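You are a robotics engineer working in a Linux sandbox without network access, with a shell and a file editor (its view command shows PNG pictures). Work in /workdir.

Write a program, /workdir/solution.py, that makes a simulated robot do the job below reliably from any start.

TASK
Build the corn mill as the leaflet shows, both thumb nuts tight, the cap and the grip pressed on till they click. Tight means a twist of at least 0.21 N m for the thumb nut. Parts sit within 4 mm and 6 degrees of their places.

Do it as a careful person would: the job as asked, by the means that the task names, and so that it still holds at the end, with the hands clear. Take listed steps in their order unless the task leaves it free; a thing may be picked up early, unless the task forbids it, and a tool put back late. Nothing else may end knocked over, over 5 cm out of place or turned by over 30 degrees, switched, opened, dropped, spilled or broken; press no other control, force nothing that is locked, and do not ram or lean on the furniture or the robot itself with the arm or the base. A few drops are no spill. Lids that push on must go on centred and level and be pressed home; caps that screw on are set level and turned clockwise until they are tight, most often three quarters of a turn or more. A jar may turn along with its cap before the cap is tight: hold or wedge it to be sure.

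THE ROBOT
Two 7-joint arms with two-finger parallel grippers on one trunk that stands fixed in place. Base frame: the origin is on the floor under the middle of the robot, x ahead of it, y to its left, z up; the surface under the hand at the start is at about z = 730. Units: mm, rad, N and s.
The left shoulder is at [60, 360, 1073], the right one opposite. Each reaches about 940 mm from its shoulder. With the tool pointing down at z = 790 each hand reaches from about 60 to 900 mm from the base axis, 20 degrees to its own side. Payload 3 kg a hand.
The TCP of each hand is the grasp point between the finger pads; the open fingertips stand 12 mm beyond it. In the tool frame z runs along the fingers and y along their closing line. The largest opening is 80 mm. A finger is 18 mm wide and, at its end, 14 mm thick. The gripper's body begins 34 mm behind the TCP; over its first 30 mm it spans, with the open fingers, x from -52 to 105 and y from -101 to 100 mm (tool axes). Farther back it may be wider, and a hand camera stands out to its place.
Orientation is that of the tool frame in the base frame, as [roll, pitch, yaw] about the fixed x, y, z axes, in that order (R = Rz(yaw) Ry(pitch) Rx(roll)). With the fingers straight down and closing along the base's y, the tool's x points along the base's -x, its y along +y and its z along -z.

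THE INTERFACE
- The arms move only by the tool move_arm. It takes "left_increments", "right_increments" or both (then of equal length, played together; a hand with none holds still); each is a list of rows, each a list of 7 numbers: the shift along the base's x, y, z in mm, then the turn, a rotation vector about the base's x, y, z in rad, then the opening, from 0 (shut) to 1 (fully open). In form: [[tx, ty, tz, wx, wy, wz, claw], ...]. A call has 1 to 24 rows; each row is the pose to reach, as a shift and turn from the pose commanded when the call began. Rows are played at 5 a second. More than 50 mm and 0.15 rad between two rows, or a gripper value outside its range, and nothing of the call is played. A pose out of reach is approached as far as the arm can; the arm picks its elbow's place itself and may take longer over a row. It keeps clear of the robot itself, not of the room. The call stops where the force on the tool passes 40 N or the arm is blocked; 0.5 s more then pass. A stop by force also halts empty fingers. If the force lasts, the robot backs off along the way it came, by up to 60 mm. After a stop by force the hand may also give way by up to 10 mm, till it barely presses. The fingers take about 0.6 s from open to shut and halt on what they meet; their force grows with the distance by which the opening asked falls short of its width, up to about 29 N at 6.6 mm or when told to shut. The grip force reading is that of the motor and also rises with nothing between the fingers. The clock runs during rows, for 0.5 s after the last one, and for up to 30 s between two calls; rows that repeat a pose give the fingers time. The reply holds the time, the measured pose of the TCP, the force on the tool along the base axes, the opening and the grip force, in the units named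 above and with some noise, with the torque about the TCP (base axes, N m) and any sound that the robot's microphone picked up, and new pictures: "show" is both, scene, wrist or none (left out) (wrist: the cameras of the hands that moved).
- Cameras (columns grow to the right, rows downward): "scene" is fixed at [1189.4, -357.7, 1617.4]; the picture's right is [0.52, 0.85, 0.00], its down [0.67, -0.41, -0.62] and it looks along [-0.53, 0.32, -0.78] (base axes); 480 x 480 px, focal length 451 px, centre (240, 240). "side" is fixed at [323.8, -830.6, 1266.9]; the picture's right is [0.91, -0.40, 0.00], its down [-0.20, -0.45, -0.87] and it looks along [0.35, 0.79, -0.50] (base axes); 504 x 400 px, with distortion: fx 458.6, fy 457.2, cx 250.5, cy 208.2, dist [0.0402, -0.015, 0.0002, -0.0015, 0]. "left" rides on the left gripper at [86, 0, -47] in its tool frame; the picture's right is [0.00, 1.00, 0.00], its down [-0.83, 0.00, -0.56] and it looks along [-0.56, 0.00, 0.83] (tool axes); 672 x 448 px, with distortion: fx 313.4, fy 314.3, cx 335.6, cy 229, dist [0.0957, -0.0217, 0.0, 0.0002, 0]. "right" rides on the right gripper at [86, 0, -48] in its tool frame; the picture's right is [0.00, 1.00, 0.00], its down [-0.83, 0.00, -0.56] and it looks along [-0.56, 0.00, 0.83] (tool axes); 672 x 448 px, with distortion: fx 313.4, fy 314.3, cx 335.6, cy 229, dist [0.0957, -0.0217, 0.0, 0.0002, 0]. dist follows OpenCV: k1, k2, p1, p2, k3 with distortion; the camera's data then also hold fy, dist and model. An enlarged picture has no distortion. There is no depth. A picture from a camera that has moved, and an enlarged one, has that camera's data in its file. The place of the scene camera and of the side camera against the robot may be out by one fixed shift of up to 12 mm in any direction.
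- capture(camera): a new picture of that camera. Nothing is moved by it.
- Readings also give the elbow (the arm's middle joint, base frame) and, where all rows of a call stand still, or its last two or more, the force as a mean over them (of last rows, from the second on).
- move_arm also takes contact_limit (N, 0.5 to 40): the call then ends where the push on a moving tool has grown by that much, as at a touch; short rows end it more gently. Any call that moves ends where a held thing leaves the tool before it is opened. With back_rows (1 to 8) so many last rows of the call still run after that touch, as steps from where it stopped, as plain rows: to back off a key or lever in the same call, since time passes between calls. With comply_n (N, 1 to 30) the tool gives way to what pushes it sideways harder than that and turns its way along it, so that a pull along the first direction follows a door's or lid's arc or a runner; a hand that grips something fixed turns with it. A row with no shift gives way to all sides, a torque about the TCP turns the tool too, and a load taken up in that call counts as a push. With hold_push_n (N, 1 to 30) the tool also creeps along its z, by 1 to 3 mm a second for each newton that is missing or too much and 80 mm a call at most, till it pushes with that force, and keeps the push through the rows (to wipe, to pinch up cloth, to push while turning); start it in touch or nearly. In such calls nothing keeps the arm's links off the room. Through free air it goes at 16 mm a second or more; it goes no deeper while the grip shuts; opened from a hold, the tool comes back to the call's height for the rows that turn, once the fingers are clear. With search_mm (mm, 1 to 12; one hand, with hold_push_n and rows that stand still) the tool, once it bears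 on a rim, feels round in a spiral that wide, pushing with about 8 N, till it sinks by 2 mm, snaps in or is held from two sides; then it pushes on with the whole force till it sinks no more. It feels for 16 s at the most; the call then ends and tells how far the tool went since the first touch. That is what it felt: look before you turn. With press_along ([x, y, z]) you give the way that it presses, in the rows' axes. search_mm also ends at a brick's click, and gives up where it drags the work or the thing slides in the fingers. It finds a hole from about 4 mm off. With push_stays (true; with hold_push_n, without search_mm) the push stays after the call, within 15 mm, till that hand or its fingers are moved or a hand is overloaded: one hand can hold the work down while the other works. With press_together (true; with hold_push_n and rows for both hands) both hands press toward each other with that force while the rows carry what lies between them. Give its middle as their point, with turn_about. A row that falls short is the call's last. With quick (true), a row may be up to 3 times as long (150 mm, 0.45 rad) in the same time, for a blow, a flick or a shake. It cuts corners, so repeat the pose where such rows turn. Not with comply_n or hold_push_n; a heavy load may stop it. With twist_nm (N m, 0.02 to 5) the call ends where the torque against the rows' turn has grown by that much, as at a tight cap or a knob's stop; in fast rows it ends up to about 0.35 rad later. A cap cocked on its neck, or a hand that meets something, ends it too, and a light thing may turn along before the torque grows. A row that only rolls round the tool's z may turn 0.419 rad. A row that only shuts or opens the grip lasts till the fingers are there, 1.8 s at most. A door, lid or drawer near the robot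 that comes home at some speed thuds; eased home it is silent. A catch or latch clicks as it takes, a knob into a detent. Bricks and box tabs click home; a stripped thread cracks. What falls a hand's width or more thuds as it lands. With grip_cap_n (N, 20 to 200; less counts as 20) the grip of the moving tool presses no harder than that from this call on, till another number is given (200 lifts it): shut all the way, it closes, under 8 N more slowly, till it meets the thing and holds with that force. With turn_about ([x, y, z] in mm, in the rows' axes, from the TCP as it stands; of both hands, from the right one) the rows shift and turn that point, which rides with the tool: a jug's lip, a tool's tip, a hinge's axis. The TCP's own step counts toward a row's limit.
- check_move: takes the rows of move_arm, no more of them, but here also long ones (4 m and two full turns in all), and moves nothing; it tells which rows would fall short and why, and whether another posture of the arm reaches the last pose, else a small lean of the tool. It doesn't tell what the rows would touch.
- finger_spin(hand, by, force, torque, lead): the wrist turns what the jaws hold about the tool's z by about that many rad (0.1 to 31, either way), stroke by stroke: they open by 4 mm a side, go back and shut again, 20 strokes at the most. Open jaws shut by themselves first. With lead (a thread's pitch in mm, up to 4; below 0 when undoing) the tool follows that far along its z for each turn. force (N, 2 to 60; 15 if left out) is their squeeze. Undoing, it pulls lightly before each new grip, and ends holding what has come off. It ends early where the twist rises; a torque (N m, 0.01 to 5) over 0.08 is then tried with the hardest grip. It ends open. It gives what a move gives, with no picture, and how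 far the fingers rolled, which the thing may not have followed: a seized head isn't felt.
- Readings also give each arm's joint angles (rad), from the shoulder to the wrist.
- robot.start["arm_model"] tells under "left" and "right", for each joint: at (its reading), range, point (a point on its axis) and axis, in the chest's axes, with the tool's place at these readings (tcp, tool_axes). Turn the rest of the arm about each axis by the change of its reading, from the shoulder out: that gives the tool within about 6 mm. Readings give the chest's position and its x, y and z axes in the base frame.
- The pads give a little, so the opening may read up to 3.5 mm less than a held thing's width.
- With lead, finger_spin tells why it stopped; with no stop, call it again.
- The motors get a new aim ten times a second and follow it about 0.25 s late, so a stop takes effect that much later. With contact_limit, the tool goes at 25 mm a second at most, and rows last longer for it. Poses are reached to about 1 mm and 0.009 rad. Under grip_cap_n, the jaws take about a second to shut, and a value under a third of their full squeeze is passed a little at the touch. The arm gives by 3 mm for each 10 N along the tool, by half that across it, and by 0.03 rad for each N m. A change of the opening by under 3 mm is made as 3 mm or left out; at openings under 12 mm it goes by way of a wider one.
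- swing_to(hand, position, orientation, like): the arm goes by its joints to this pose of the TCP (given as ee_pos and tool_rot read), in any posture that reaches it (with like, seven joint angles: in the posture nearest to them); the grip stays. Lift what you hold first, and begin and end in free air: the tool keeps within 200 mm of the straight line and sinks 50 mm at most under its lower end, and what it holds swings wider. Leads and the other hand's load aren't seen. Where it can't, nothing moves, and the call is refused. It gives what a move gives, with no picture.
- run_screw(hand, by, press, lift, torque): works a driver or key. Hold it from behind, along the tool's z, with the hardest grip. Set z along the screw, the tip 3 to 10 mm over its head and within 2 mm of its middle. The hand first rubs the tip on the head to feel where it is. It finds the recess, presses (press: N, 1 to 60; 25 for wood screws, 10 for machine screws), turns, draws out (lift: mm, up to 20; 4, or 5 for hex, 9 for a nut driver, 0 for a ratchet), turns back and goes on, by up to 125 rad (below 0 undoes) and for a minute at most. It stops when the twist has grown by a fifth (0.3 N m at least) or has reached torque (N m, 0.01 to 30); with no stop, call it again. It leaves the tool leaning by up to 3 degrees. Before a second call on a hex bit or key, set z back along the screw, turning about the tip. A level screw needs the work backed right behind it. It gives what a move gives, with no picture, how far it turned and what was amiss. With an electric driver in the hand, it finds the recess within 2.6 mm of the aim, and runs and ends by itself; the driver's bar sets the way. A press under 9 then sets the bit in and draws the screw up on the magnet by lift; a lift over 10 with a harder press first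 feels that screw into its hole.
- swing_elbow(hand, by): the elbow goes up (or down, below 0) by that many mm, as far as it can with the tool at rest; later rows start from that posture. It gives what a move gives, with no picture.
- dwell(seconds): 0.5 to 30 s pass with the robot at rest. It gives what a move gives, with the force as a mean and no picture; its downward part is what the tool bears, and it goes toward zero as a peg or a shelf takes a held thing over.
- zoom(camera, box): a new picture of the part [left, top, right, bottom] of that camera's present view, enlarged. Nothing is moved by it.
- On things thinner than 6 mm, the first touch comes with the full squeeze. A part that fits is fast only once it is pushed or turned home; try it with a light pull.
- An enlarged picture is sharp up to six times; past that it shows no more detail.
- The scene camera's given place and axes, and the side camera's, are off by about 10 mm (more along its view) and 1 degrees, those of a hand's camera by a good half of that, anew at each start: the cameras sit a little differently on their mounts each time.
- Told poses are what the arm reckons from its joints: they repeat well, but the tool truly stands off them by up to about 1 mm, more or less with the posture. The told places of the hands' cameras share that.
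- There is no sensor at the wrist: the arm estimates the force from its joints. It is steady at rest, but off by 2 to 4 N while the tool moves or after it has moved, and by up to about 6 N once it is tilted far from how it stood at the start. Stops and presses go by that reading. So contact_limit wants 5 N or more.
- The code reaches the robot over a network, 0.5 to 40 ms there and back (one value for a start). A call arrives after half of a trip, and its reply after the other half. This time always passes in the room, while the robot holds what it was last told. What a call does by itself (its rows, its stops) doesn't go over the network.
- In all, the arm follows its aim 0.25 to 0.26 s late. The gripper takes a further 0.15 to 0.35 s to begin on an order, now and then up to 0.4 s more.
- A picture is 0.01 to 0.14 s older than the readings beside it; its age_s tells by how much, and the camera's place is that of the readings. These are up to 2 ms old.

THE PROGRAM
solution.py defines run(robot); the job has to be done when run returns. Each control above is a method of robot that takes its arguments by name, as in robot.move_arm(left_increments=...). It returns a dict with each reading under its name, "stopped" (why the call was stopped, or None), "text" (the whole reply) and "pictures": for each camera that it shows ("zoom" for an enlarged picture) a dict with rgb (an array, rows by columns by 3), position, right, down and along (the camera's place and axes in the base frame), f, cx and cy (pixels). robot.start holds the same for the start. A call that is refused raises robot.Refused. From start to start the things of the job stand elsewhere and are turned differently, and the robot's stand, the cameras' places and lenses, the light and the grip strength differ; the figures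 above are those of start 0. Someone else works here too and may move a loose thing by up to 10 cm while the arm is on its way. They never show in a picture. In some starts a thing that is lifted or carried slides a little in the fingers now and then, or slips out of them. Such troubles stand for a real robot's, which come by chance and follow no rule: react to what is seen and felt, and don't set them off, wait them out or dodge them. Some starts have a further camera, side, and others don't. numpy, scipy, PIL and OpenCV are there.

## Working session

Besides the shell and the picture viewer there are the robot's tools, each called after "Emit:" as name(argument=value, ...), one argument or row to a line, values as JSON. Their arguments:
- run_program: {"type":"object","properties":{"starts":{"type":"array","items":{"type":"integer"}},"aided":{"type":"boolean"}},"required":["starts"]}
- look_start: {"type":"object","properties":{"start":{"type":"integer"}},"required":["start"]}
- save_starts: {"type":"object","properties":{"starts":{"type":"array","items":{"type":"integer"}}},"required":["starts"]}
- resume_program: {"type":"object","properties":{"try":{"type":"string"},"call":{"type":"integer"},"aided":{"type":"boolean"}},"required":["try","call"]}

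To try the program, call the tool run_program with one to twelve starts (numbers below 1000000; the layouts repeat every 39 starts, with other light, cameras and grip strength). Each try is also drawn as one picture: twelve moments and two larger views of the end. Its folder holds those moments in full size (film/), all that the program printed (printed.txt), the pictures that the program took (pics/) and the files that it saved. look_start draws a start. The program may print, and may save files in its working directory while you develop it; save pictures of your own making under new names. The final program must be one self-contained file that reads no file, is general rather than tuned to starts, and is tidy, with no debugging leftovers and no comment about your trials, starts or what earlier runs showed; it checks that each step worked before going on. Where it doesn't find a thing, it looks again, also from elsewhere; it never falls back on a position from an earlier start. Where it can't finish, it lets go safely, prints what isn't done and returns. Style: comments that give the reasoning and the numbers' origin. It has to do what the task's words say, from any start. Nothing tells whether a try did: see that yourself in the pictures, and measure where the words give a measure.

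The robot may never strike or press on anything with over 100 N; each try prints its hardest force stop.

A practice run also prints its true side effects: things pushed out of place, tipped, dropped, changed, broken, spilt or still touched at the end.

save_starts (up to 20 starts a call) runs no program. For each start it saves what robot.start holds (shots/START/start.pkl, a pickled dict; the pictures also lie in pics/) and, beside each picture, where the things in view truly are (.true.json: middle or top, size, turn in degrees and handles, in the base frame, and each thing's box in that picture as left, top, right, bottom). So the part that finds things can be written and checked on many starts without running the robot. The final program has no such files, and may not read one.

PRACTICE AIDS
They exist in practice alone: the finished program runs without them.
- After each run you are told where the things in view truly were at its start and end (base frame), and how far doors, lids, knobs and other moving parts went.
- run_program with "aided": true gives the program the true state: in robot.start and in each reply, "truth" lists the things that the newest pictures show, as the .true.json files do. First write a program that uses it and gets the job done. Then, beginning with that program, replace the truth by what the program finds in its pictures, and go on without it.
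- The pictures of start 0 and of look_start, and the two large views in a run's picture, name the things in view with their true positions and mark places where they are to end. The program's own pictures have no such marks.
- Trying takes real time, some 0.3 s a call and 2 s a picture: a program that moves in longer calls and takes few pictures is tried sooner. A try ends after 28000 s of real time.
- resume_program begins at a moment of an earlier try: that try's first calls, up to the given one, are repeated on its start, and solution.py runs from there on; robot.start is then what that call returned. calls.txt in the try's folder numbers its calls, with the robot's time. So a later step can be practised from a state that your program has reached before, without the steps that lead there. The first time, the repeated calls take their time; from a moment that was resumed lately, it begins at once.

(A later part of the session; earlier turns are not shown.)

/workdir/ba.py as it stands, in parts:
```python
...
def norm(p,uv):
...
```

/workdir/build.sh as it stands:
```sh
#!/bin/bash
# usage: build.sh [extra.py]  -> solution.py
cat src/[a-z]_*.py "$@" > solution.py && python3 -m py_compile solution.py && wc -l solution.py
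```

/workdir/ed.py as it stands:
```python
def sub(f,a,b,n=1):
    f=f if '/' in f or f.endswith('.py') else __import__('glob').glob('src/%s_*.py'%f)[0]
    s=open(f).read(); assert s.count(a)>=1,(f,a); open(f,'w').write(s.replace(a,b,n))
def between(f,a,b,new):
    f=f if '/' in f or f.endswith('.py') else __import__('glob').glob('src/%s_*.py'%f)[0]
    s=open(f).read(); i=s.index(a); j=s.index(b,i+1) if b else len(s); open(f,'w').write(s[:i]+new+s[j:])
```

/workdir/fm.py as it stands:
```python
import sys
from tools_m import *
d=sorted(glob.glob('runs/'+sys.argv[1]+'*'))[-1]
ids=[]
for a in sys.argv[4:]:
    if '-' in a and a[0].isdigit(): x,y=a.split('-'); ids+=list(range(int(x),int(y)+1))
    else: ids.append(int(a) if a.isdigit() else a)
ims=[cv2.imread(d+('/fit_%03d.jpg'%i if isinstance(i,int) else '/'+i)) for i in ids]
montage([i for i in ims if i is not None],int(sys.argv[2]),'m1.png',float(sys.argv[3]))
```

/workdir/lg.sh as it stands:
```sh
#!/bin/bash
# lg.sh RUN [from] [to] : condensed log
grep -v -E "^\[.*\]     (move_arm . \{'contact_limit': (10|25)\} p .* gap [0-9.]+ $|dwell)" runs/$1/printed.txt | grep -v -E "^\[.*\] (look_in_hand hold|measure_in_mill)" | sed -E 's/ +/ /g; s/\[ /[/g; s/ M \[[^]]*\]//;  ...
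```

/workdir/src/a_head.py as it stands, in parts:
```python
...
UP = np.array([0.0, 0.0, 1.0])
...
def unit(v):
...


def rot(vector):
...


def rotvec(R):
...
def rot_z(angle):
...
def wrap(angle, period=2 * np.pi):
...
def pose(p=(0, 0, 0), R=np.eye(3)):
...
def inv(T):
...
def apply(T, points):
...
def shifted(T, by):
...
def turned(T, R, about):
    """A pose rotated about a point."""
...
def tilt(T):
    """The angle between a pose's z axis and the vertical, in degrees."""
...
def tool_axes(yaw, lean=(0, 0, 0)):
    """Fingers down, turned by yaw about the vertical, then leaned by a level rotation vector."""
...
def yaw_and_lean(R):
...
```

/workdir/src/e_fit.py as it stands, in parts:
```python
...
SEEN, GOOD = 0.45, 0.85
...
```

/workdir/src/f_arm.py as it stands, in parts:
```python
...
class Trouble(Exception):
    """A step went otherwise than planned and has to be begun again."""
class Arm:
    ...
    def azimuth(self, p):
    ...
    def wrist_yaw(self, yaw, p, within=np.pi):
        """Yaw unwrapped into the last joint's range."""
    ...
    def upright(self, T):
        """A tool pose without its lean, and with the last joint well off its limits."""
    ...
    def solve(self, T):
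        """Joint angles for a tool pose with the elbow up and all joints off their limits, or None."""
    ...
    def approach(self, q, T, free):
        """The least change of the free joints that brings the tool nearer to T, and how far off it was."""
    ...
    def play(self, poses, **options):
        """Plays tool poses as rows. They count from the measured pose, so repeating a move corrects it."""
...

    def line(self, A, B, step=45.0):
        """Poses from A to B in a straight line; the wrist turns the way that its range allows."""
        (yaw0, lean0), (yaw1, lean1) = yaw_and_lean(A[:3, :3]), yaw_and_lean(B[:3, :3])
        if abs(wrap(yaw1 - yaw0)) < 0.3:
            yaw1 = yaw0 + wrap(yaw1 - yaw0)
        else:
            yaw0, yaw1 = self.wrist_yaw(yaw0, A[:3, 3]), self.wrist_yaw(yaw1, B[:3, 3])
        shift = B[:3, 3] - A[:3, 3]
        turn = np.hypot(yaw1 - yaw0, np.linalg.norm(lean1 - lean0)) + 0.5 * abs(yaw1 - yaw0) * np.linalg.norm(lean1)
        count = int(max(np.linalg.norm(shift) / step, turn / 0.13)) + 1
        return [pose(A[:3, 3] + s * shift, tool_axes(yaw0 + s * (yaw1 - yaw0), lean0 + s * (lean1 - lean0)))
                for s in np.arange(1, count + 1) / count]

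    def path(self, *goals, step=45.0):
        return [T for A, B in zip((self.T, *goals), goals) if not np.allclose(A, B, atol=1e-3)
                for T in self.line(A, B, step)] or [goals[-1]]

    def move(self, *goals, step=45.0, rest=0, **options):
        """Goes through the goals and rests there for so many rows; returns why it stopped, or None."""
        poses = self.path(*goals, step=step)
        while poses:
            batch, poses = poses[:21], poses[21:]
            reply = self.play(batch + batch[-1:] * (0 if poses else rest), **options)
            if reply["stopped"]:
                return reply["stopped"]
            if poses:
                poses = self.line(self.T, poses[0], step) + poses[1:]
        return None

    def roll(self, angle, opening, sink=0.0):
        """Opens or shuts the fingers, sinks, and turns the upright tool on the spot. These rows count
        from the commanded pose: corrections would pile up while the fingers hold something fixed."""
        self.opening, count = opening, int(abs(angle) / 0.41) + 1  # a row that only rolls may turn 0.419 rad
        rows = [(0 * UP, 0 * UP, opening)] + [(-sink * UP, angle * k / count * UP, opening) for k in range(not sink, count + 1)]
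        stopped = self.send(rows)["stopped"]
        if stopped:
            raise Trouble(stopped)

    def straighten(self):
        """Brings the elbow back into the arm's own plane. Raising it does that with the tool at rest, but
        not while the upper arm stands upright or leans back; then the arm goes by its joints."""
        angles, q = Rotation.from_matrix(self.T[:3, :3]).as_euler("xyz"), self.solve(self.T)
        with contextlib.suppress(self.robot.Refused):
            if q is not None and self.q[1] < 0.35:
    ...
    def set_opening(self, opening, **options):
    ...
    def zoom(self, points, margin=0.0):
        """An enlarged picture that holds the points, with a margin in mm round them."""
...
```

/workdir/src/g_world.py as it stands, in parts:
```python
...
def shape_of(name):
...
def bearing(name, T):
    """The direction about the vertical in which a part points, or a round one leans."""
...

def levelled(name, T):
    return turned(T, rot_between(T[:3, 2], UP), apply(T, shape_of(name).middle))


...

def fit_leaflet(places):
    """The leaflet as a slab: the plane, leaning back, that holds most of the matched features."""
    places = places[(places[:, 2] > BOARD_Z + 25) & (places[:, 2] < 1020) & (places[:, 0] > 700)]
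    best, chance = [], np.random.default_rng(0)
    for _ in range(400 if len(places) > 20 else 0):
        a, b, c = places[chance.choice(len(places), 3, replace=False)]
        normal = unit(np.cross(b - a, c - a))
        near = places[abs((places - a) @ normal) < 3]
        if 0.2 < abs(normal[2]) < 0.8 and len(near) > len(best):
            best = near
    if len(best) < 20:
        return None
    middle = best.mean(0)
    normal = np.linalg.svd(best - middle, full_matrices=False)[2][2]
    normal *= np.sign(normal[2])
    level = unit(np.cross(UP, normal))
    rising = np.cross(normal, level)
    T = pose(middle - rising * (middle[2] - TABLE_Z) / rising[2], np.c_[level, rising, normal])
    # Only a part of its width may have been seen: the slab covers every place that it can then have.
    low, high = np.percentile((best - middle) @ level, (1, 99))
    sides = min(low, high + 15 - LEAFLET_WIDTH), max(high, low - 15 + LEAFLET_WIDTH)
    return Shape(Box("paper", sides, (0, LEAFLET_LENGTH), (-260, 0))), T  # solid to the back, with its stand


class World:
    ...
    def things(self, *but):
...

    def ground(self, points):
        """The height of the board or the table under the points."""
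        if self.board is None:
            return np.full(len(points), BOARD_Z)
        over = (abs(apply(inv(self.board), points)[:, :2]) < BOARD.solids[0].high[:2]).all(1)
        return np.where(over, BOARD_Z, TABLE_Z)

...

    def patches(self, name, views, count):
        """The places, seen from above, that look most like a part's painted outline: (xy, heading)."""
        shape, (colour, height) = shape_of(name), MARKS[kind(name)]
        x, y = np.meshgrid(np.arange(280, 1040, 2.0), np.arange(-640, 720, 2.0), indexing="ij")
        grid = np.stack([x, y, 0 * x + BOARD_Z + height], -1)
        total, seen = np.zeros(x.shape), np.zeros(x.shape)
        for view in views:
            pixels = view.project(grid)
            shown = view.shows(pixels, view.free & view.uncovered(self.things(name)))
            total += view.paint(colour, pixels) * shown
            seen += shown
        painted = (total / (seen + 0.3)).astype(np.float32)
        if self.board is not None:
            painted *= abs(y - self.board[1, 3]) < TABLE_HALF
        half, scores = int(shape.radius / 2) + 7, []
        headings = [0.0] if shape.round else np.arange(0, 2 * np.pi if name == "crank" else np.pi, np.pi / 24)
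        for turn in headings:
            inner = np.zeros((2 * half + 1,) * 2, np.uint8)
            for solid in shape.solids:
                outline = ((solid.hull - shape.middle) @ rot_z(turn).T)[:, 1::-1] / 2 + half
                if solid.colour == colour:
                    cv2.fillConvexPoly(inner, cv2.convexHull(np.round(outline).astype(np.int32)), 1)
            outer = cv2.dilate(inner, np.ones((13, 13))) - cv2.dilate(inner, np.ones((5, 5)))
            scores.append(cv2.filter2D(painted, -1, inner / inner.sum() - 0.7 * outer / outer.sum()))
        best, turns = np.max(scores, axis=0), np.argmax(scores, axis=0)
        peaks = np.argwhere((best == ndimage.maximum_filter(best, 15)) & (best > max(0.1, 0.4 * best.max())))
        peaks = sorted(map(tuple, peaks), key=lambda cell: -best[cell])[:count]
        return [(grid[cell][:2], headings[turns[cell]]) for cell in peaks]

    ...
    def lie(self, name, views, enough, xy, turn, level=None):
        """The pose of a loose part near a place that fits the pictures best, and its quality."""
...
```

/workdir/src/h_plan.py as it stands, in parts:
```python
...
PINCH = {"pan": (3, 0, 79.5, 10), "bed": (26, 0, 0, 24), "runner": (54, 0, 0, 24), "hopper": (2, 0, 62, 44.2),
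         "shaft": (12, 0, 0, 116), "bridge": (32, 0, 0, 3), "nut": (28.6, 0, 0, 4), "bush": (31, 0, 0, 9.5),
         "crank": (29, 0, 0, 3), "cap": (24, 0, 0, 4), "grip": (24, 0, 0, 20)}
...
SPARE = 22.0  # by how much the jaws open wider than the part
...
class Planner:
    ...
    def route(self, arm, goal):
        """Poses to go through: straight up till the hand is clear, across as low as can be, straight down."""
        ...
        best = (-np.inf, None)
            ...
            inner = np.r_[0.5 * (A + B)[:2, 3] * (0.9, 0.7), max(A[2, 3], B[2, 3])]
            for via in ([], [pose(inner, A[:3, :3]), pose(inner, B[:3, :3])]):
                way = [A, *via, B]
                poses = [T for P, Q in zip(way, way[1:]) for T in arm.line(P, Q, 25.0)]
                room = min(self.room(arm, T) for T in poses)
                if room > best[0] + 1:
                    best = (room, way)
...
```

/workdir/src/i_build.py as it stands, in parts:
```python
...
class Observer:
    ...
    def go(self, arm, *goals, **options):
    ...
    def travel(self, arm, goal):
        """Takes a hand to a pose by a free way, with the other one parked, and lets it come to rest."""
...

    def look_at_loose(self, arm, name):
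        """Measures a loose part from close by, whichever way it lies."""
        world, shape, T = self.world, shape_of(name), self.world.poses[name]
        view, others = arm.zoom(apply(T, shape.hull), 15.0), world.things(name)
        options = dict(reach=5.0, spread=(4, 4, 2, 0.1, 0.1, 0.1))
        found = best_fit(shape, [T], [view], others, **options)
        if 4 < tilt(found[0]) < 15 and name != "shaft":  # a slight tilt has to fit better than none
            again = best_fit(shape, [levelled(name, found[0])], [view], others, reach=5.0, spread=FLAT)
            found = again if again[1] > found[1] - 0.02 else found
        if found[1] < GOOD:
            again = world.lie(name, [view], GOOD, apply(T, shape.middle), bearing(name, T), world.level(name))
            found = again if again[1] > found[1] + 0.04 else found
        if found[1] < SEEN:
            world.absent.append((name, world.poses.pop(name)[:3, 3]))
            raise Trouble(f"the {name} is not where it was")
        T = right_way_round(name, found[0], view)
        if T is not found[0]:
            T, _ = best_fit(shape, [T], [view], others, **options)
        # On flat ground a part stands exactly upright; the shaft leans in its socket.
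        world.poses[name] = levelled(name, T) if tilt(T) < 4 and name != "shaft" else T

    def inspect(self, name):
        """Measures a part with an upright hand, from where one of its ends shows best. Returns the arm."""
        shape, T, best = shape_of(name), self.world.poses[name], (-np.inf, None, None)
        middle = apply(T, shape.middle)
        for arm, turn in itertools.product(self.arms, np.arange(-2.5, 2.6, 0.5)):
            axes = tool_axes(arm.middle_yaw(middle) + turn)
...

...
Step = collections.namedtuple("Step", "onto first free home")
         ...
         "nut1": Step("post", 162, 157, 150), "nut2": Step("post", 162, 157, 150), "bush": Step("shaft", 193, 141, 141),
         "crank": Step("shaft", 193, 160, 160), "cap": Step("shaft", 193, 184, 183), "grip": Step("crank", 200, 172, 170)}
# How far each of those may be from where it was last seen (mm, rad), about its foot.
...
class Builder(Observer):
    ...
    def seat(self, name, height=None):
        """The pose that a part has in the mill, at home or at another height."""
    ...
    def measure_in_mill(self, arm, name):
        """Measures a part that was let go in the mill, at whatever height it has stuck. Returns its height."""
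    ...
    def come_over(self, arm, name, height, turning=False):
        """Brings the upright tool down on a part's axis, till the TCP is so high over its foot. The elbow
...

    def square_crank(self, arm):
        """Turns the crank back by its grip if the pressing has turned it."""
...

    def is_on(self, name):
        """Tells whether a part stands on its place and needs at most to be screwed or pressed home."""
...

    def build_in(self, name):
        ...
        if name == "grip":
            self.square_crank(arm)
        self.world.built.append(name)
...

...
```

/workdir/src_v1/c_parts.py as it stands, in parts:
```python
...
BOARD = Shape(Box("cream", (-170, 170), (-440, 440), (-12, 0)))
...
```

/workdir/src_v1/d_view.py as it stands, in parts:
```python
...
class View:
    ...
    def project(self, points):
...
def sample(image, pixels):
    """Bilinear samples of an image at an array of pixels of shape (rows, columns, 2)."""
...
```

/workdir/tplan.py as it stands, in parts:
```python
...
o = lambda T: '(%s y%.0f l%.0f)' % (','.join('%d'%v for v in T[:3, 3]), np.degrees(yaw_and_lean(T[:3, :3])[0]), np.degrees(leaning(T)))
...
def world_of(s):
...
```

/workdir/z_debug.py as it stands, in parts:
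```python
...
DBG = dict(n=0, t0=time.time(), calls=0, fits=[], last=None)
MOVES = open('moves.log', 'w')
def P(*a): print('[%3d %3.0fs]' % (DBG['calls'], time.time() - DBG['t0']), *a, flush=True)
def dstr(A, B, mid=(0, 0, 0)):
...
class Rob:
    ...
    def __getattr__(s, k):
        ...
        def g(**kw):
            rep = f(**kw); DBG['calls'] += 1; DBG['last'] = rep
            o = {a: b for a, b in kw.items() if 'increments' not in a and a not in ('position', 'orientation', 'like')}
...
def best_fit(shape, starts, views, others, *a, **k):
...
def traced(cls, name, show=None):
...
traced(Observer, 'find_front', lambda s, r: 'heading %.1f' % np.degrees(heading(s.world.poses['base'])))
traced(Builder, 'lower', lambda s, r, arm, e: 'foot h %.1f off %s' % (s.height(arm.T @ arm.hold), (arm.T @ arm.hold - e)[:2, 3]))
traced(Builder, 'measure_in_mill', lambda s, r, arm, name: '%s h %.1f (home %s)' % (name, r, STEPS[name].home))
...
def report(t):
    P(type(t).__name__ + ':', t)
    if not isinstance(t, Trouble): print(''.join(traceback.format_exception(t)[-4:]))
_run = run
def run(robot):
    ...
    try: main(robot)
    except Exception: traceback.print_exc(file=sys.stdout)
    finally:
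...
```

```bash
cd /workdir && W=200 ./lg.sh 029_start14 1 400 | sed -n '1,4p;17,44p'; for s in 0 4 12 26; do echo == $s; grep -E "Trouble:|Error|torque asked|finger_spin" runs/029_start$s/printed.txt | sed -E 's/ +/ /g' | cut -c1-150; done
```

```text
[29 60s] find base q0.69 [700. 24. 825.] t0
[29 63s] first_look [-5.57 6. -5.42] [-0.11 -0.09 -0.36] [-2.32 -0.02 -3.78] [0.13 -0.03 -0.34]
[29 69s] find bridge q0.79 [835. 24. 757.] t0
[29 70s] find bed q0.79 [821. 244. 765.] t0
[48 185s] fit 2 calibrate_on_base base at [699.5 24.5 742. ] tilt 0.0 d=[-0.33 -0.75 0. ] r=[-0. 0. -0.2] q 0.87 
[48 185s] calibrate_on_base [-3.02 -2.42 -2.61] [0.1 0.02 -0.26]
[51 192s] find_front heading -90.1
[51 193s] plan pan pan left cost 0.42 pick [606. 204. 765.] yaw -34 lean 0 place [627. -9. 783.] yaw -65 lean 0
[51 193s] plan bed bed left cost 0.41 pick [821. 244. 780.] yaw -4 lean 0 place [699. 25. 818.] yaw -50 lean 0
[51 193s] plan bridge NONE
[51 206s] plan bridge bridge left cost 2.22 pick [505. 26. 745.] yaw -90 lean 0 place [699. 25. 904.] yaw -90 lean 0
[51 206s] plan_room bridge bridge left cost 6.00 pick [833. 44. 769.] yaw -90 lean 13 place [505. 46. 748.] yaw -90 lean 0
[51 206s] ==== pick bridge left cost 6.00 pick [833. 44. 769.] yaw -90 lean 13 place [505. 46. 748.] yaw -90 lean 0
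[55 224s] fit 3 look_at_loose bridge at [837.2 23. 746.1] tilt 8.8 d=[2.29 -1.2 -5.51] r=[-0.5 -8.8 -0. ] q 0.90 
[55 224s] fit 4 look_at_loose bridge at [835.3 25. 748.6] tilt 0.0 d=[-1.15 1.97 2.54] r=[0. -0. 0.1] q 0.76 
[55 224s] plan bridge NONE
[55 235s] plan bridge bridge left cost 2.22 pick [505. 26. 745.] yaw -90 lean 0 place [699. 25. 904.] yaw -90 lean 0
[55 235s] plan_room bridge bridge left cost 8.63 pick [835. 74. 764.] yaw 89 lean 37 place [505. -25. 749.] yaw -90 lean 36
[55 235s] ==== pick bridge left cost 8.63 pick [835. 74. 764.] yaw 89 lean 37 place [505. -25. 749.] yaw -90 lean 36
[58 250s] fit 5 look_at_loose bridge at [834.8 23.9 750.9] tilt 2.1 d=[-2.43 0.88 4.85] r=[-0.3 6.8 0.1] q 0.95 
[58 250s] plan bridge NONE
[58 263s] plan bridge bridge left cost 2.22 pick [505. 26. 745.] yaw -90 lean 0 place [699. 25. 904.] yaw -90 lean 0
[58 263s] plan_room bridge bridge left cost 6.03 pick [833. 44. 768.] yaw -90 lean 13 place [505. 46. 748.] yaw -90 lean 0
[58 263s] ==== pick bridge left cost 6.03 pick [833. 44. 768.] yaw -90 lean 13 place [505. 46. 748.] yaw -90 lean 0
[62 280s] fit 6 look_at_loose bridge at [836.9 22.9 745.7] tilt 8.9 d=[2.31 -1.02 -5.23] r=[-0.5 -8.9 -0.1] q 0.91 
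[62 280s] fit 7 look_at_loose bridge at [835. 24.9 748.2] tilt 0.0 d=[-1.15 1.94 2.56] r=[0. -0. 0.1] q 0.76 
[62 281s] plan bridge NONE
[62 291s] plan bridge bridge left cost 2.22 pick [505. 26. 745.] yaw -90 lean 0 place [699. 25. 904.] yaw -90 lean 0
[62 291s] plan_room bridge bridge left cost 8.64 pick [835. 74. 764.] yaw 89 lean 37 place [505. -25. 749.] yaw -90 lean 36
[62 291s] ==== pick bridge left cost 8.64 pick [835. 74. 764.] yaw 89 lean 37 place [505. -25. 749.] yaw -90 lean 36
[65 307s] fit 8 look_at_loose bridge at [835. 23.7 750.6] tilt 1.6 d=[-1.95 0.79 4.91] r=[0.1 7.3 0.1] q 0.95 
[65 307s] plan bridge NONE
== 0
[203 739s] finger_spin r {'hand': 'right', 'by': 2, 'force': 60, 'torque': 0.32, 'lead': 1.25} p [647.3 75.1 909.1] F [-1.5, -0.5, 1.3] M [-0.11, -0.1
[245 1049s] finger_spin l {'hand': 'left', 'by': 2, 'force': 60, 'torque': 0.32, 'lead': 1.25} p [ 643.7 -140.5 907.3] F [-0.4, -1.0, -0.6] M [0.16, 0
== 4
[123 368s] Trouble: the hopper slipped out of the fingers
[190 561s] Trouble: the bridge slipped out of the fingers
[277 931s] finger_spin r {'hand': 'right', 'by': 2, 'force': 60, 'torque': 0.32, 'lead': 1.25} p [650.1 83.1 908.7] F [-0.7, -2.6, -0.2] M [0.25, -0.1
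[290 962s] Trouble: the nut2 slipped out of the fingers
[323 1091s] Trouble: the nut2 is not where it was
[416 1499s] finger_spin r {'hand': 'right', 'by': 2, 'force': 60, 'torque': 0.32, 'lead': 1.25} p [ 649.9 -132.8 907.7] F [0.2, -3.2, 0.1] M [0.33, -0
== 12
[219 809s] finger_spin r {'hand': 'right', 'by': 2, 'force': 60, 'torque': 0.32, 'lead': 1.25} p [599.6 232.9 908.8] F [-3.1, 1.8, -0.1] M [-0.16, -0.
[263 1125s] finger_spin r {'hand': 'right', 'by': 2, 'force': 60, 'torque': 0.32, 'lead': 1.25} p [597.1 16.9 907.4] F [-2.4, 1.3, 0.6] M [-0.11, -0.2
[333 1303s] Trouble: there is no way to take the grip
== 26
[178 519s] Trouble: the nut1 slipped out of the fingers
[263 875s] finger_spin r {'hand': 'right', 'by': 2, 'force': 60, 'torque': 0.32, 'lead': 1.25} p [601.1 132.8 907.2] F [0.6, 1.0, 0.4] M [-0.01, 0.0, 
[307 1198s] finger_spin r {'hand': 'right', 'by': 2, 'force': 60, 'torque': 0.32, 'lead': 1.25} p [599.3 -86.1 907.2] F [0.2, 0.6, 0.3] M [-0.02, -0.0
```

```bash
cd /workdir && python fm.py 029_start14 3 0.62 3 4 5; W=200 ./lg.sh 029_start12 1 400 | grep -B16 -A3 "no way to take the grip" | cut -c1-170
```

```text
[315 1265s] fit 82 look_in_hand cap at [599.6 124.5 962.4] tilt 0.4 d=[0.07 0.02 0.76] r=[0.1 0.3 -0. ] q 0.87 
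[316 1266s] fit 83 look_at_mill base at [598.9 124.3 742.1] tilt 0.0 d=[-0.86 0.07 0.65] r=[0. 0. -0.8] q 0.81 
[317 1267s] fit 84 look_at_mill shaft at [598.3 124. 794.2] tilt 0.7 d=[0.29 -0.73 -0.05] r=[-0.2 -0. 0. ] q 0.73 
[320 1273s] move_arm r {'contact_limit': 7.0} p [597. 125.9 940.9] F [-3.4, 0.4, 4.1] gap 23.0 
[320 1273s] lower foot h 183.6 off [0.1 0.48]
[323 1278s] fit 85 measure_in_mill cap at [596.9 126. 925.7] tilt 0.5 d=[-0.37 0.1 0.59] r=[-0.5 -0.3 -0. ] q 0.89 
[327 1283s] move_arm r {'contact_limit': 7.0} p [596.7 126.4 956. ] F [-3.1, 0.6, 1.1] gap 0.0 heard: snap | stopped in row 2 (right hand): TOUCH
[328 1289s] move_arm r {'hold_push_n': 26} p [598.7 127.6 955.8] F [-4.3, -1.0, 25.8] gap 0.0 
[331 1294s] fit 86 measure_in_mill cap at [597.2 126. 925.9] tilt 0.5 d=[0.32 0.04 0.8 ] r=[-0.5 -0.2 -0. ] q 0.91 
[333 1299s] fit 87 look_at_loose grip at [515. -351.2 731.7] tilt 15.5 d=[-0.46 1.32 0.05] r=[-0.5 1.1 -0.3] q 0.14 
[333 1300s] fit 88 lie grip at [512.6 -340.6 729.8] tilt 0.0 d=[0.02 -0.96 -0.2 ] r=[-0. 0. 0.] q 0.29 
[333 1300s] fit 89 lie grip at [511.9 -341.1 734.3] tilt 15.6 d=[-0.28 11.03 0.95] r=[-12.3 -4. -1.8] q 0.39 
[333 1300s] fit 90 lie grip at [518.3 -371.3 734.6] tilt 94.5 d=[3.91 -42.14 -7.36] r=[175.4 -3. 0.2] q 0.89 
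[333 1300s] inspect grip right t95
[333 1300s] plan grip NONE
[333 1303s] plan_room grip NONE
[333 1303s] Trouble: there is no way to take the grip
[336 1307s] ==== take_stock grip
[360 1343s] move_arm r {} p [669.1 36.6 1052.4] F [-2.2, 1.7, -0.6] gap 60.1 right hand out of reach, approached as far as the arm can: row 7 (row 7: the arm is stretched
[363 1355s] fit 91 follow_mill base at [598.9 124.8 742. ] tilt 0.0 d=[-0.01 0.4 -0.04] r=[0. -0. -0.2] q 0.73 
```

View /workdir/m1.png

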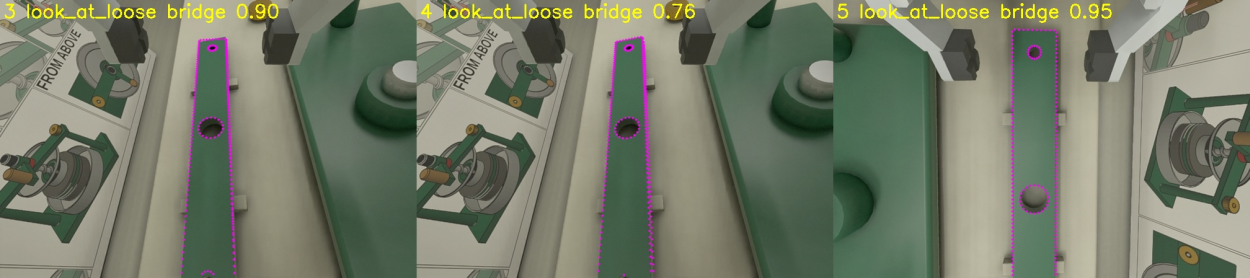

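```bash
cd /workdir && python - <<'E'
from ed import *
between('f', "    def line(self, A, B, step=45.0):", "    def roll(", '''    def path(self, *goals, step=45.0):
        """Poses through the goals in straight lines; the wrist turns the way that its range allows."""
        poses, p0, (yaw0, lean0) = [], self.p, yaw_and_lean(self.T[:3, :3])
        by_joint = self.azimuth(p0) + self.sign * self.q[6]
        yaw0 = by_joint + wrap(yaw0 - by_joint)
        for T in goals:
            p1, (yaw1, lean1) = T[:3, 3], yaw_and_lean(T[:3, :3])
            slight = abs(wrap(yaw1 - yaw0)) < 0.4 and abs(self.azimuth(p1) - self.azimuth(p0)) < 0.25
            yaw1 = yaw0 + wrap(yaw1 - yaw0) if slight else self.wrist_yaw(yaw1, p1)
            turn = np.hypot(yaw1 - yaw0, np.linalg.norm(lean1 - lean0)) + 0.5 * abs(yaw1 - yaw0) * np.linalg.norm(lean1)
            count = int(max(np.linalg.norm(p1 - p0) / step, turn / 0.13) + 0.999)
            poses += [pose(p0 + k / count * (p1 - p0), tool_axes(yaw0 + k / count * (yaw1 - yaw0), lean0 + k / count * (lean1 - lean0)))
                      for k in range(1, count + 1)]
            p0, yaw0, lean0 = p1, yaw1, lean1
        return poses or [goals[-1]]

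    def move(self, *goals, step=45.0, rest=0, **options):
        """Goes through the goals and rests there for so many rows; returns why it stopped, or None."""
        poses = self.path(*goals, step=step)
        for first in range(0, len(poses), 18):
            batch = self.path(*poses[first:first + 18], step=48.0)[:22]
            reply = self.play(batch + batch[-1:] * rest * (first + 18 >= len(poses)), **options)
            if reply["stopped"]:
                return reply["stopped"]
            missed = inv(self.T) @ batch[-1]
            if np.linalg.norm(missed[:3, 3]) > 20 or np.linalg.norm(rotvec(missed[:3, :3])) > 0.15:
                return f"the {self.side} arm falls short"
        return None

''')
sub('h', """            for via in ([], [pose(inner, A[:3, :3]), pose(inner, B[:3, :3])]):
                way = [A, *via, B]
                poses = [T for P, Q in zip(way, way[1:]) for T in arm.line(P, Q, 25.0)]
                room = min(self.room(arm, T) for T in poses)
""", """            for via in ([], [pose(inner, rot_z(arm.azimuth(inner) - arm.azimuth(T[:3, 3])) @ T[:3, :3]) for T in (A, B)]):
                way = [A, *via, B]
                room = min(self.room(arm, T) for T in [A, *arm.path(*way, step=25.0)[len(arm.path(A, step=25.0)):]])
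""")
between('i', "    def look_at_loose(self, arm, name):", "    def inspect(", '''    def look_at_loose(self, arm, name):
        """Measures a loose part from close by, whichever way it lies."""
        world, shape, T = self.world, shape_of(name), self.world.poses[name]
        view, others = arm.zoom(apply(T, shape.hull), 15.0), world.things(name)

        def refit(start, tipping=(0.1, 0.1)):
            return best_fit(shape, [start], [view], others, reach=5.0, spread=(4, 4, 2, *tipping, 0.1), axes=start[:3, :3])

        found = refit(T)
        if found[1] < GOOD:
            again = world.lie(name, [view], GOOD, apply(T, shape.middle), bearing(name, T), world.level(name))
            found = again if again[1] > found[1] + 0.04 else found
        T, seen = found
        if seen < SEEN:
            world.absent.append((name, world.poses.pop(name)[:3, 3]))
            raise Trouble(f"the {name} is not where it was")
        if name == "bridge" and abs(T[2, 1]) < 0.26:  # it cannot lie slightly rolled, but may look so
            T, _ = refit(T @ turned(np.eye(4), rot((-np.arcsin(T[2, 1]), 0, 0)), shape.middle), (1e-3, 0.1))
        elif 4 < tilt(T) < 15 and name != "shaft":  # a slight tilt has to fit better than none
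            level, as_level = refit(tipped_to(name, T, 0), (1e-3, 1e-3))
            T = level if as_level > seen - 0.02 else T
        if is_reversed(name, T, view):
            T, _ = refit(T @ turned(np.eye(4), rot((np.pi, 0, 0)), shape.middle))
        world.poses[name] = world.grounded(name, T, view.eye)

''')
between('g', "def levelled(name, T):", "def fit_leaflet(", '''def tipped_to(name, T, degrees):
    """The pose with another tilt, in the same direction."""
    return turned(T, rot(unit(np.cross(UP, T[:3, 2])) * np.radians(degrees - tilt(T))), apply(T, shape_of(name).middle))


def is_reversed(name, T, view):
    """The cap, the grip and the shaft have nearly the same outline end for end. Tells whether the
    picture shows the dark bore, or the worm, at the other end than the pose has it."""
    shape = shape_of(name)
    sight = unit(apply(inv(T), view.eye) - shape.middle)
    if name in ("cap", "grip") and abs(sight[2]) > 0.4:
        t, z = np.linspace(0, 2 * np.pi, 24), 2 * shape.middle[2] * (sight[2] > 0)
        rings = apply(T, [np.c_[r * np.cos(t), r * np.sin(t), 0 * t + z] for r in (3.0, 8.3)])
        inner, outer = np.median(sample(view.smooth, view.project(rings)).mean(2), axis=1)
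        return (inner < 0.75 * outer) == (sight[2] > 0)
    if name == "shaft" and tilt(T) > 45:
        across = unit(np.cross(sight, UP))
        lines = apply(T, [np.outer(np.arange(42, 99.5, 0.5), UP) + side * across for side in range(-8, 9, 2)])
        rough = abs(np.diff(sample(view.smooth, view.project(lines)).mean(2), axis=1))
        return rough[:, -34:].mean() > rough[:, :34].mean()
    return False


''')
sub('g', '''    def ground(self, points):
        """The height of the board or the table under the points."""''', '''    def ground(self, points, margin=0.0):
        """The height of the board, less a margin along its edges, or the table under the points."""''')
sub('g', "< BOARD.solids[0].high[:2]).all(1)", "< BOARD.solids[0].high[:2] - margin).all(1)")
sub('g', "    def patches(", '''    def grounded(self, name, T, eye):
        """A pose measured in one picture, mended by what the ground allows: a part on it stands exactly
        upright or lies exactly level, and one that seems sunk into it is really nearer to the camera."""
        for degrees, within in ((0, 4), (90, 6), (180, 6)):
            if abs(tilt(T) - degrees) < within and name != "shaft":  # which leans in its socket
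                T = tipped_to(name, T, degrees)
        points, sight = apply(T, shape_of(name).hull), unit(eye - T[:3, 3])
        sunk = (self.ground(points, 5.0) - points[:, 2]).max()
        return shifted(T, sight / max(sight[2], 0.5) * np.clip(sunk - 0.5, 0, 10))

    def patches(''')
sub('i', '"grip": Step("crank", 200, 172, 170)', '"grip": Step("crank", 200, 176, 170)')
between('i', "    def square_crank(self, arm):", "    def is_on(", '''    def nudge(self, arm, name, height, change):
        """Pinches a part in the mill, gently moves it by a change of its pose, and lets go."""
        arm.opening = PINCH[name][0] + SPARE
        self.come_over(arm, name, height)
        arm.set_opening(0)
        arm.move(change @ arm.T, contact_limit=10, rest=1)
        arm.set_opening(arm.gap + SPARE)
        self.go(arm, shifted(arm.T, 45 * UP), rest=1)
        self.world.poses[name] = change @ self.world.poses[name]

    def true_up(self, arm):
        """Pressing on the grip leans the shaft by its play and may turn the crank; this undoes both."""
        world = self.world
        # The crank droops by its own play, which moves the grip by 2 of the 4 mm allowed; 0.035 rad is 2 more.
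        self.nudge(arm, "cap", 16, pose((self.seat("cap") @ pose((0, 1, 0)) - world.poses["cap"])[:3, 3] * (1, 1, 0)))
        for allowed in (0.02, 0.025, 0.035, 0.035):
            self.measure_in_mill(arm, "grip")
            x, y, _ = apply(inv(world.poses["base"]), world.poses["grip"][:3, 3])
            if abs(x / y) < allowed:
                return
            self.nudge(arm, "grip", 32, turned(np.eye(4), rot_z(-np.arctan2(x, -y)), world.poses["base"][:3, 3]))
        raise Trouble("the crank does not stay square to the bridge")

''')
sub('i', "self.square_crank(arm)", "self.true_up(arm)")
# debug wrapper: log to a file, hard limits
sub('z_debug.py', "def P(*a): print('[%3d %3.0fs]' % (DBG['calls'], time.time() - DBG['t0']), *a, flush=True)",
 "LOG = open('log.txt', 'w')\ndef P(*a): print('[%3d %3.0fs]' % (DBG['calls'], time.time() - DBG['t0']), *a, flush=True, file=LOG)")
sub('z_debug.py', "            rep = f(**kw);", "            if time.time() - DBG['t0'] > DBG.get('limit', 2700): raise KeyboardInterrupt\n            rep = f(**kw);")
sub('z_debug.py', "    except Exception: traceback.print_exc(file=sys.stdout)", "    except KeyboardInterrupt: print('TIME LIMIT')\n    except Exception: traceback.print_exc(file=sys.stdout)")
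sub('z_debug.py', "    P(type(t).__name__ + ':', t)\n", "    P(type(t).__name__ + ':', t); print(DBG['calls'], str(t)[:70])\n")
sub('z_debug.py', "if not isinstance(t, Trouble): print(", "if not isinstance(t, Trouble): P(")
E
sed -i 's#runs/$1/printed.txt#$(ls runs/$1/log.txt runs/$1/printed.txt 2>/dev/null | head -1)#' lg.sh; grep -n "right_way_round\|levelled\|\.line(" src/*.py; sed -n 1,40p src/a_head.py; sed -n 40,60p src/e_fit.py
```

```text
import collections
import contextlib
import copy
import functools
import itertools
import re

import cv2
import numpy as np
from scipy import ndimage
from scipy.optimize import least_squares
from scipy.spatial.transform import Rotation

# ----------------------------------------------------------------------------------------------
# Poses: 4 x 4 matrices in the base frame, in mm
# ----------------------------------------------------------------------------------------------

UP = np.array([0.0, 0.0, 1.0])
DOWN = np.diag([-1.0, 1.0, -1.0])  # the tool's axes with the fingers down, camera toward the robot


def unit(v):
    v = np.asarray(v, float)
    return v / np.maximum(np.linalg.norm(v, axis=-1, keepdims=True), 1e-12)


def rot(vector):
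    return cv2.Rodrigues(np.asarray(vector, float))[0]


def rotvec(R):
    return Rotation.from_matrix(R).as_rotvec()


def rot_z(angle):
    return rot(UP * angle)


def rot_between(a, b):
    """The smallest rotation that takes direction a to direction b."""
    peak = (step[:, 1:-1] >= step[:, :-2]) & (step[:, 1:-1] > step[:, 2:])
    weight = np.clip((contrast - 0.03) / 0.1, 0, 1) * peak
    merit = weight * np.sqrt(np.minimum(contrast, 0.4)) * np.exp(-1.2 * (offsets / reach) ** 2)
    rows, best = np.arange(len(step)), merit.argmax(1)
    before, top, after = (step[rows, best + k] for k in range(3))
    fine = np.clip(0.5 * (before - after) / np.minimum(before - 2 * top + after, -1e-6), -0.5, 0.5)
    return offsets[best] + fine * pitch, weight[rows, best]


def fit(shape, T, views, others=(), reach=3.0, spread=(5, 5, 5, 0.2, 0.2, 0.2), axes=np.eye(3), pivot=None,
        remount=False):
    """Moves a shape from T till its edges lie on those of the pictures, looking first reach mm far
    and then ever nearer. Spread tells how far it is likely to be from T, along and about the axes
    (mm, rad) through the pivot, a point of the shape. With remount, the mount of the camera that
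    took the views is corrected as well."""
    prior, mount = T, views[0].mount
    pivot = shape.middle if pivot is None else pivot
    weigh = np.kron(np.eye(2), axes) / spread
    stiffness = np.zeros((12, 12))
    stiffness[:6, :6] = weigh @ weigh.T
    stiffness[6:, 6:] = np.diag(1 / np.square([2, 2, 2, 0.003, 0.003, 0.003]))  # what calibrate leaves open
```

```bash
cd /workdir && python - <<'E'
from ed import *
between('i', "    def nudge(self, arm, name, height, change):", "    def is_on(", '''    def look_over(self, arm, name):
        """Measures a part in the mill from right above it. Returns where it is in the base's frame."""
        arm.opening = PINCH[name][0] + SPARE
        point = apply(self.world.poses[name], (0, 0, 80))
        self.travel(arm, arm.upright(pose(point, arm.T[:3, :3])))
        self.measure_in_mill(arm, name)
        return apply(inv(self.world.poses["base"]), self.world.poses[name][:3, 3])

    def nudge(self, arm, name, change):
        """Pinches a part in the mill, gently moves it by a change of its pose, and lets go."""
        self.come_over(arm, name, PINCH[name][3] + 12)
        arm.set_opening(0)
        arm.move(change @ arm.T, contact_limit=10, rest=1)
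        arm.set_opening(arm.gap + SPARE)
        self.world.poses[name] = change @ self.world.poses[name]

    def true_up(self, arm):
        """Pressing on the grip leans the shaft by its play and may turn the crank; this undoes both."""
        base = self.world.poses["base"]
        x, y, _ = self.look_over(arm, "cap")
        self.nudge(arm, "cap", pose(base[:3, :3] @ (-x, 1 - y, 0)))  # a millimetre too far, as it springs back
        # The crank droops by its own play, which moves the grip by 2 of the 4 mm allowed; 0.035 rad is 2 more.
        for allowed in (0.02, 0.025, 0.035, 0.035):
            x, y, _ = self.look_over(arm, "grip")
            turn = np.arctan2(-x, -y)
            if abs(turn) < allowed:
                return
            self.nudge(arm, "grip", turned(np.eye(4), rot_z(turn), base[:3, 3]))
        raise Trouble("the crank does not stay square to the bridge")

''')
sub('z_debug.py', "traced(Builder, 'lower'", "traced(Builder, 'look_over', lambda s, r, arm, name: '%s %s' % (name, r))\ntraced(Builder, 'lower'")
E
./build.sh z_debug.py; cat > t14.py <<'E'
from tplan import *
# route sanity: random goals, check q7 stays within limits and rows within limits
rng=np.random.default_rng(0); B=world_of(21); bad=0
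for k in range(150):
    arm=B.arms[k%2]
    def rnd():
        while True:
            T=pose((rng.uniform(400,800),arm.sign*rng.uniform(-150,470),rng.uniform(830,1000)),tool_axes(rng.uniform(-3.14,3.14),np.r_[rng.normal(0,.25,2),0]))
            q=arm.solve(T)
            if q is not None and B.planner.room(arm,T)>5: return T,q
    arm.T,arm.q=rnd(); arm.p=arm.T[:3,3]; G,qg=rnd()
    poses=arm.path(*B.planner.route(arm,G)); q=arm.q; worst=9
    P0=arm.T
    for T in poses:
        assert np.linalg.norm((T-P0)[:3,3])<50 and np.linalg.norm(rotvec(T[:3,:3]@P0[:3,:3].T))<.15; P0=T
        for _ in range(6): q,e=arm.approach(q,T,[0,1,3,4,5,6])
        m=np.minimum(q-arm.limits[:,0],arm.limits[:,1]-q); 
        if m.min()<worst: worst=m.min(); j=m.argmin()
    if worst<0.05 or abs(q-qg).max()>.3: bad+=1; print(k,'worst %.2f joint %d'%(worst,j),o(arm.T),o(G),(q-qg).round(1))
print('bad',bad)
E
OMP_NUM_THREADS=1 python t14.py
```

```text
2094 solution.py
20 worst 0.00 joint 6 (488,195,832 y77 l7) (502,-104,833 y29 l24) [ 0.  0.  0. -0.  0.  0. -0.]
bad 1
```

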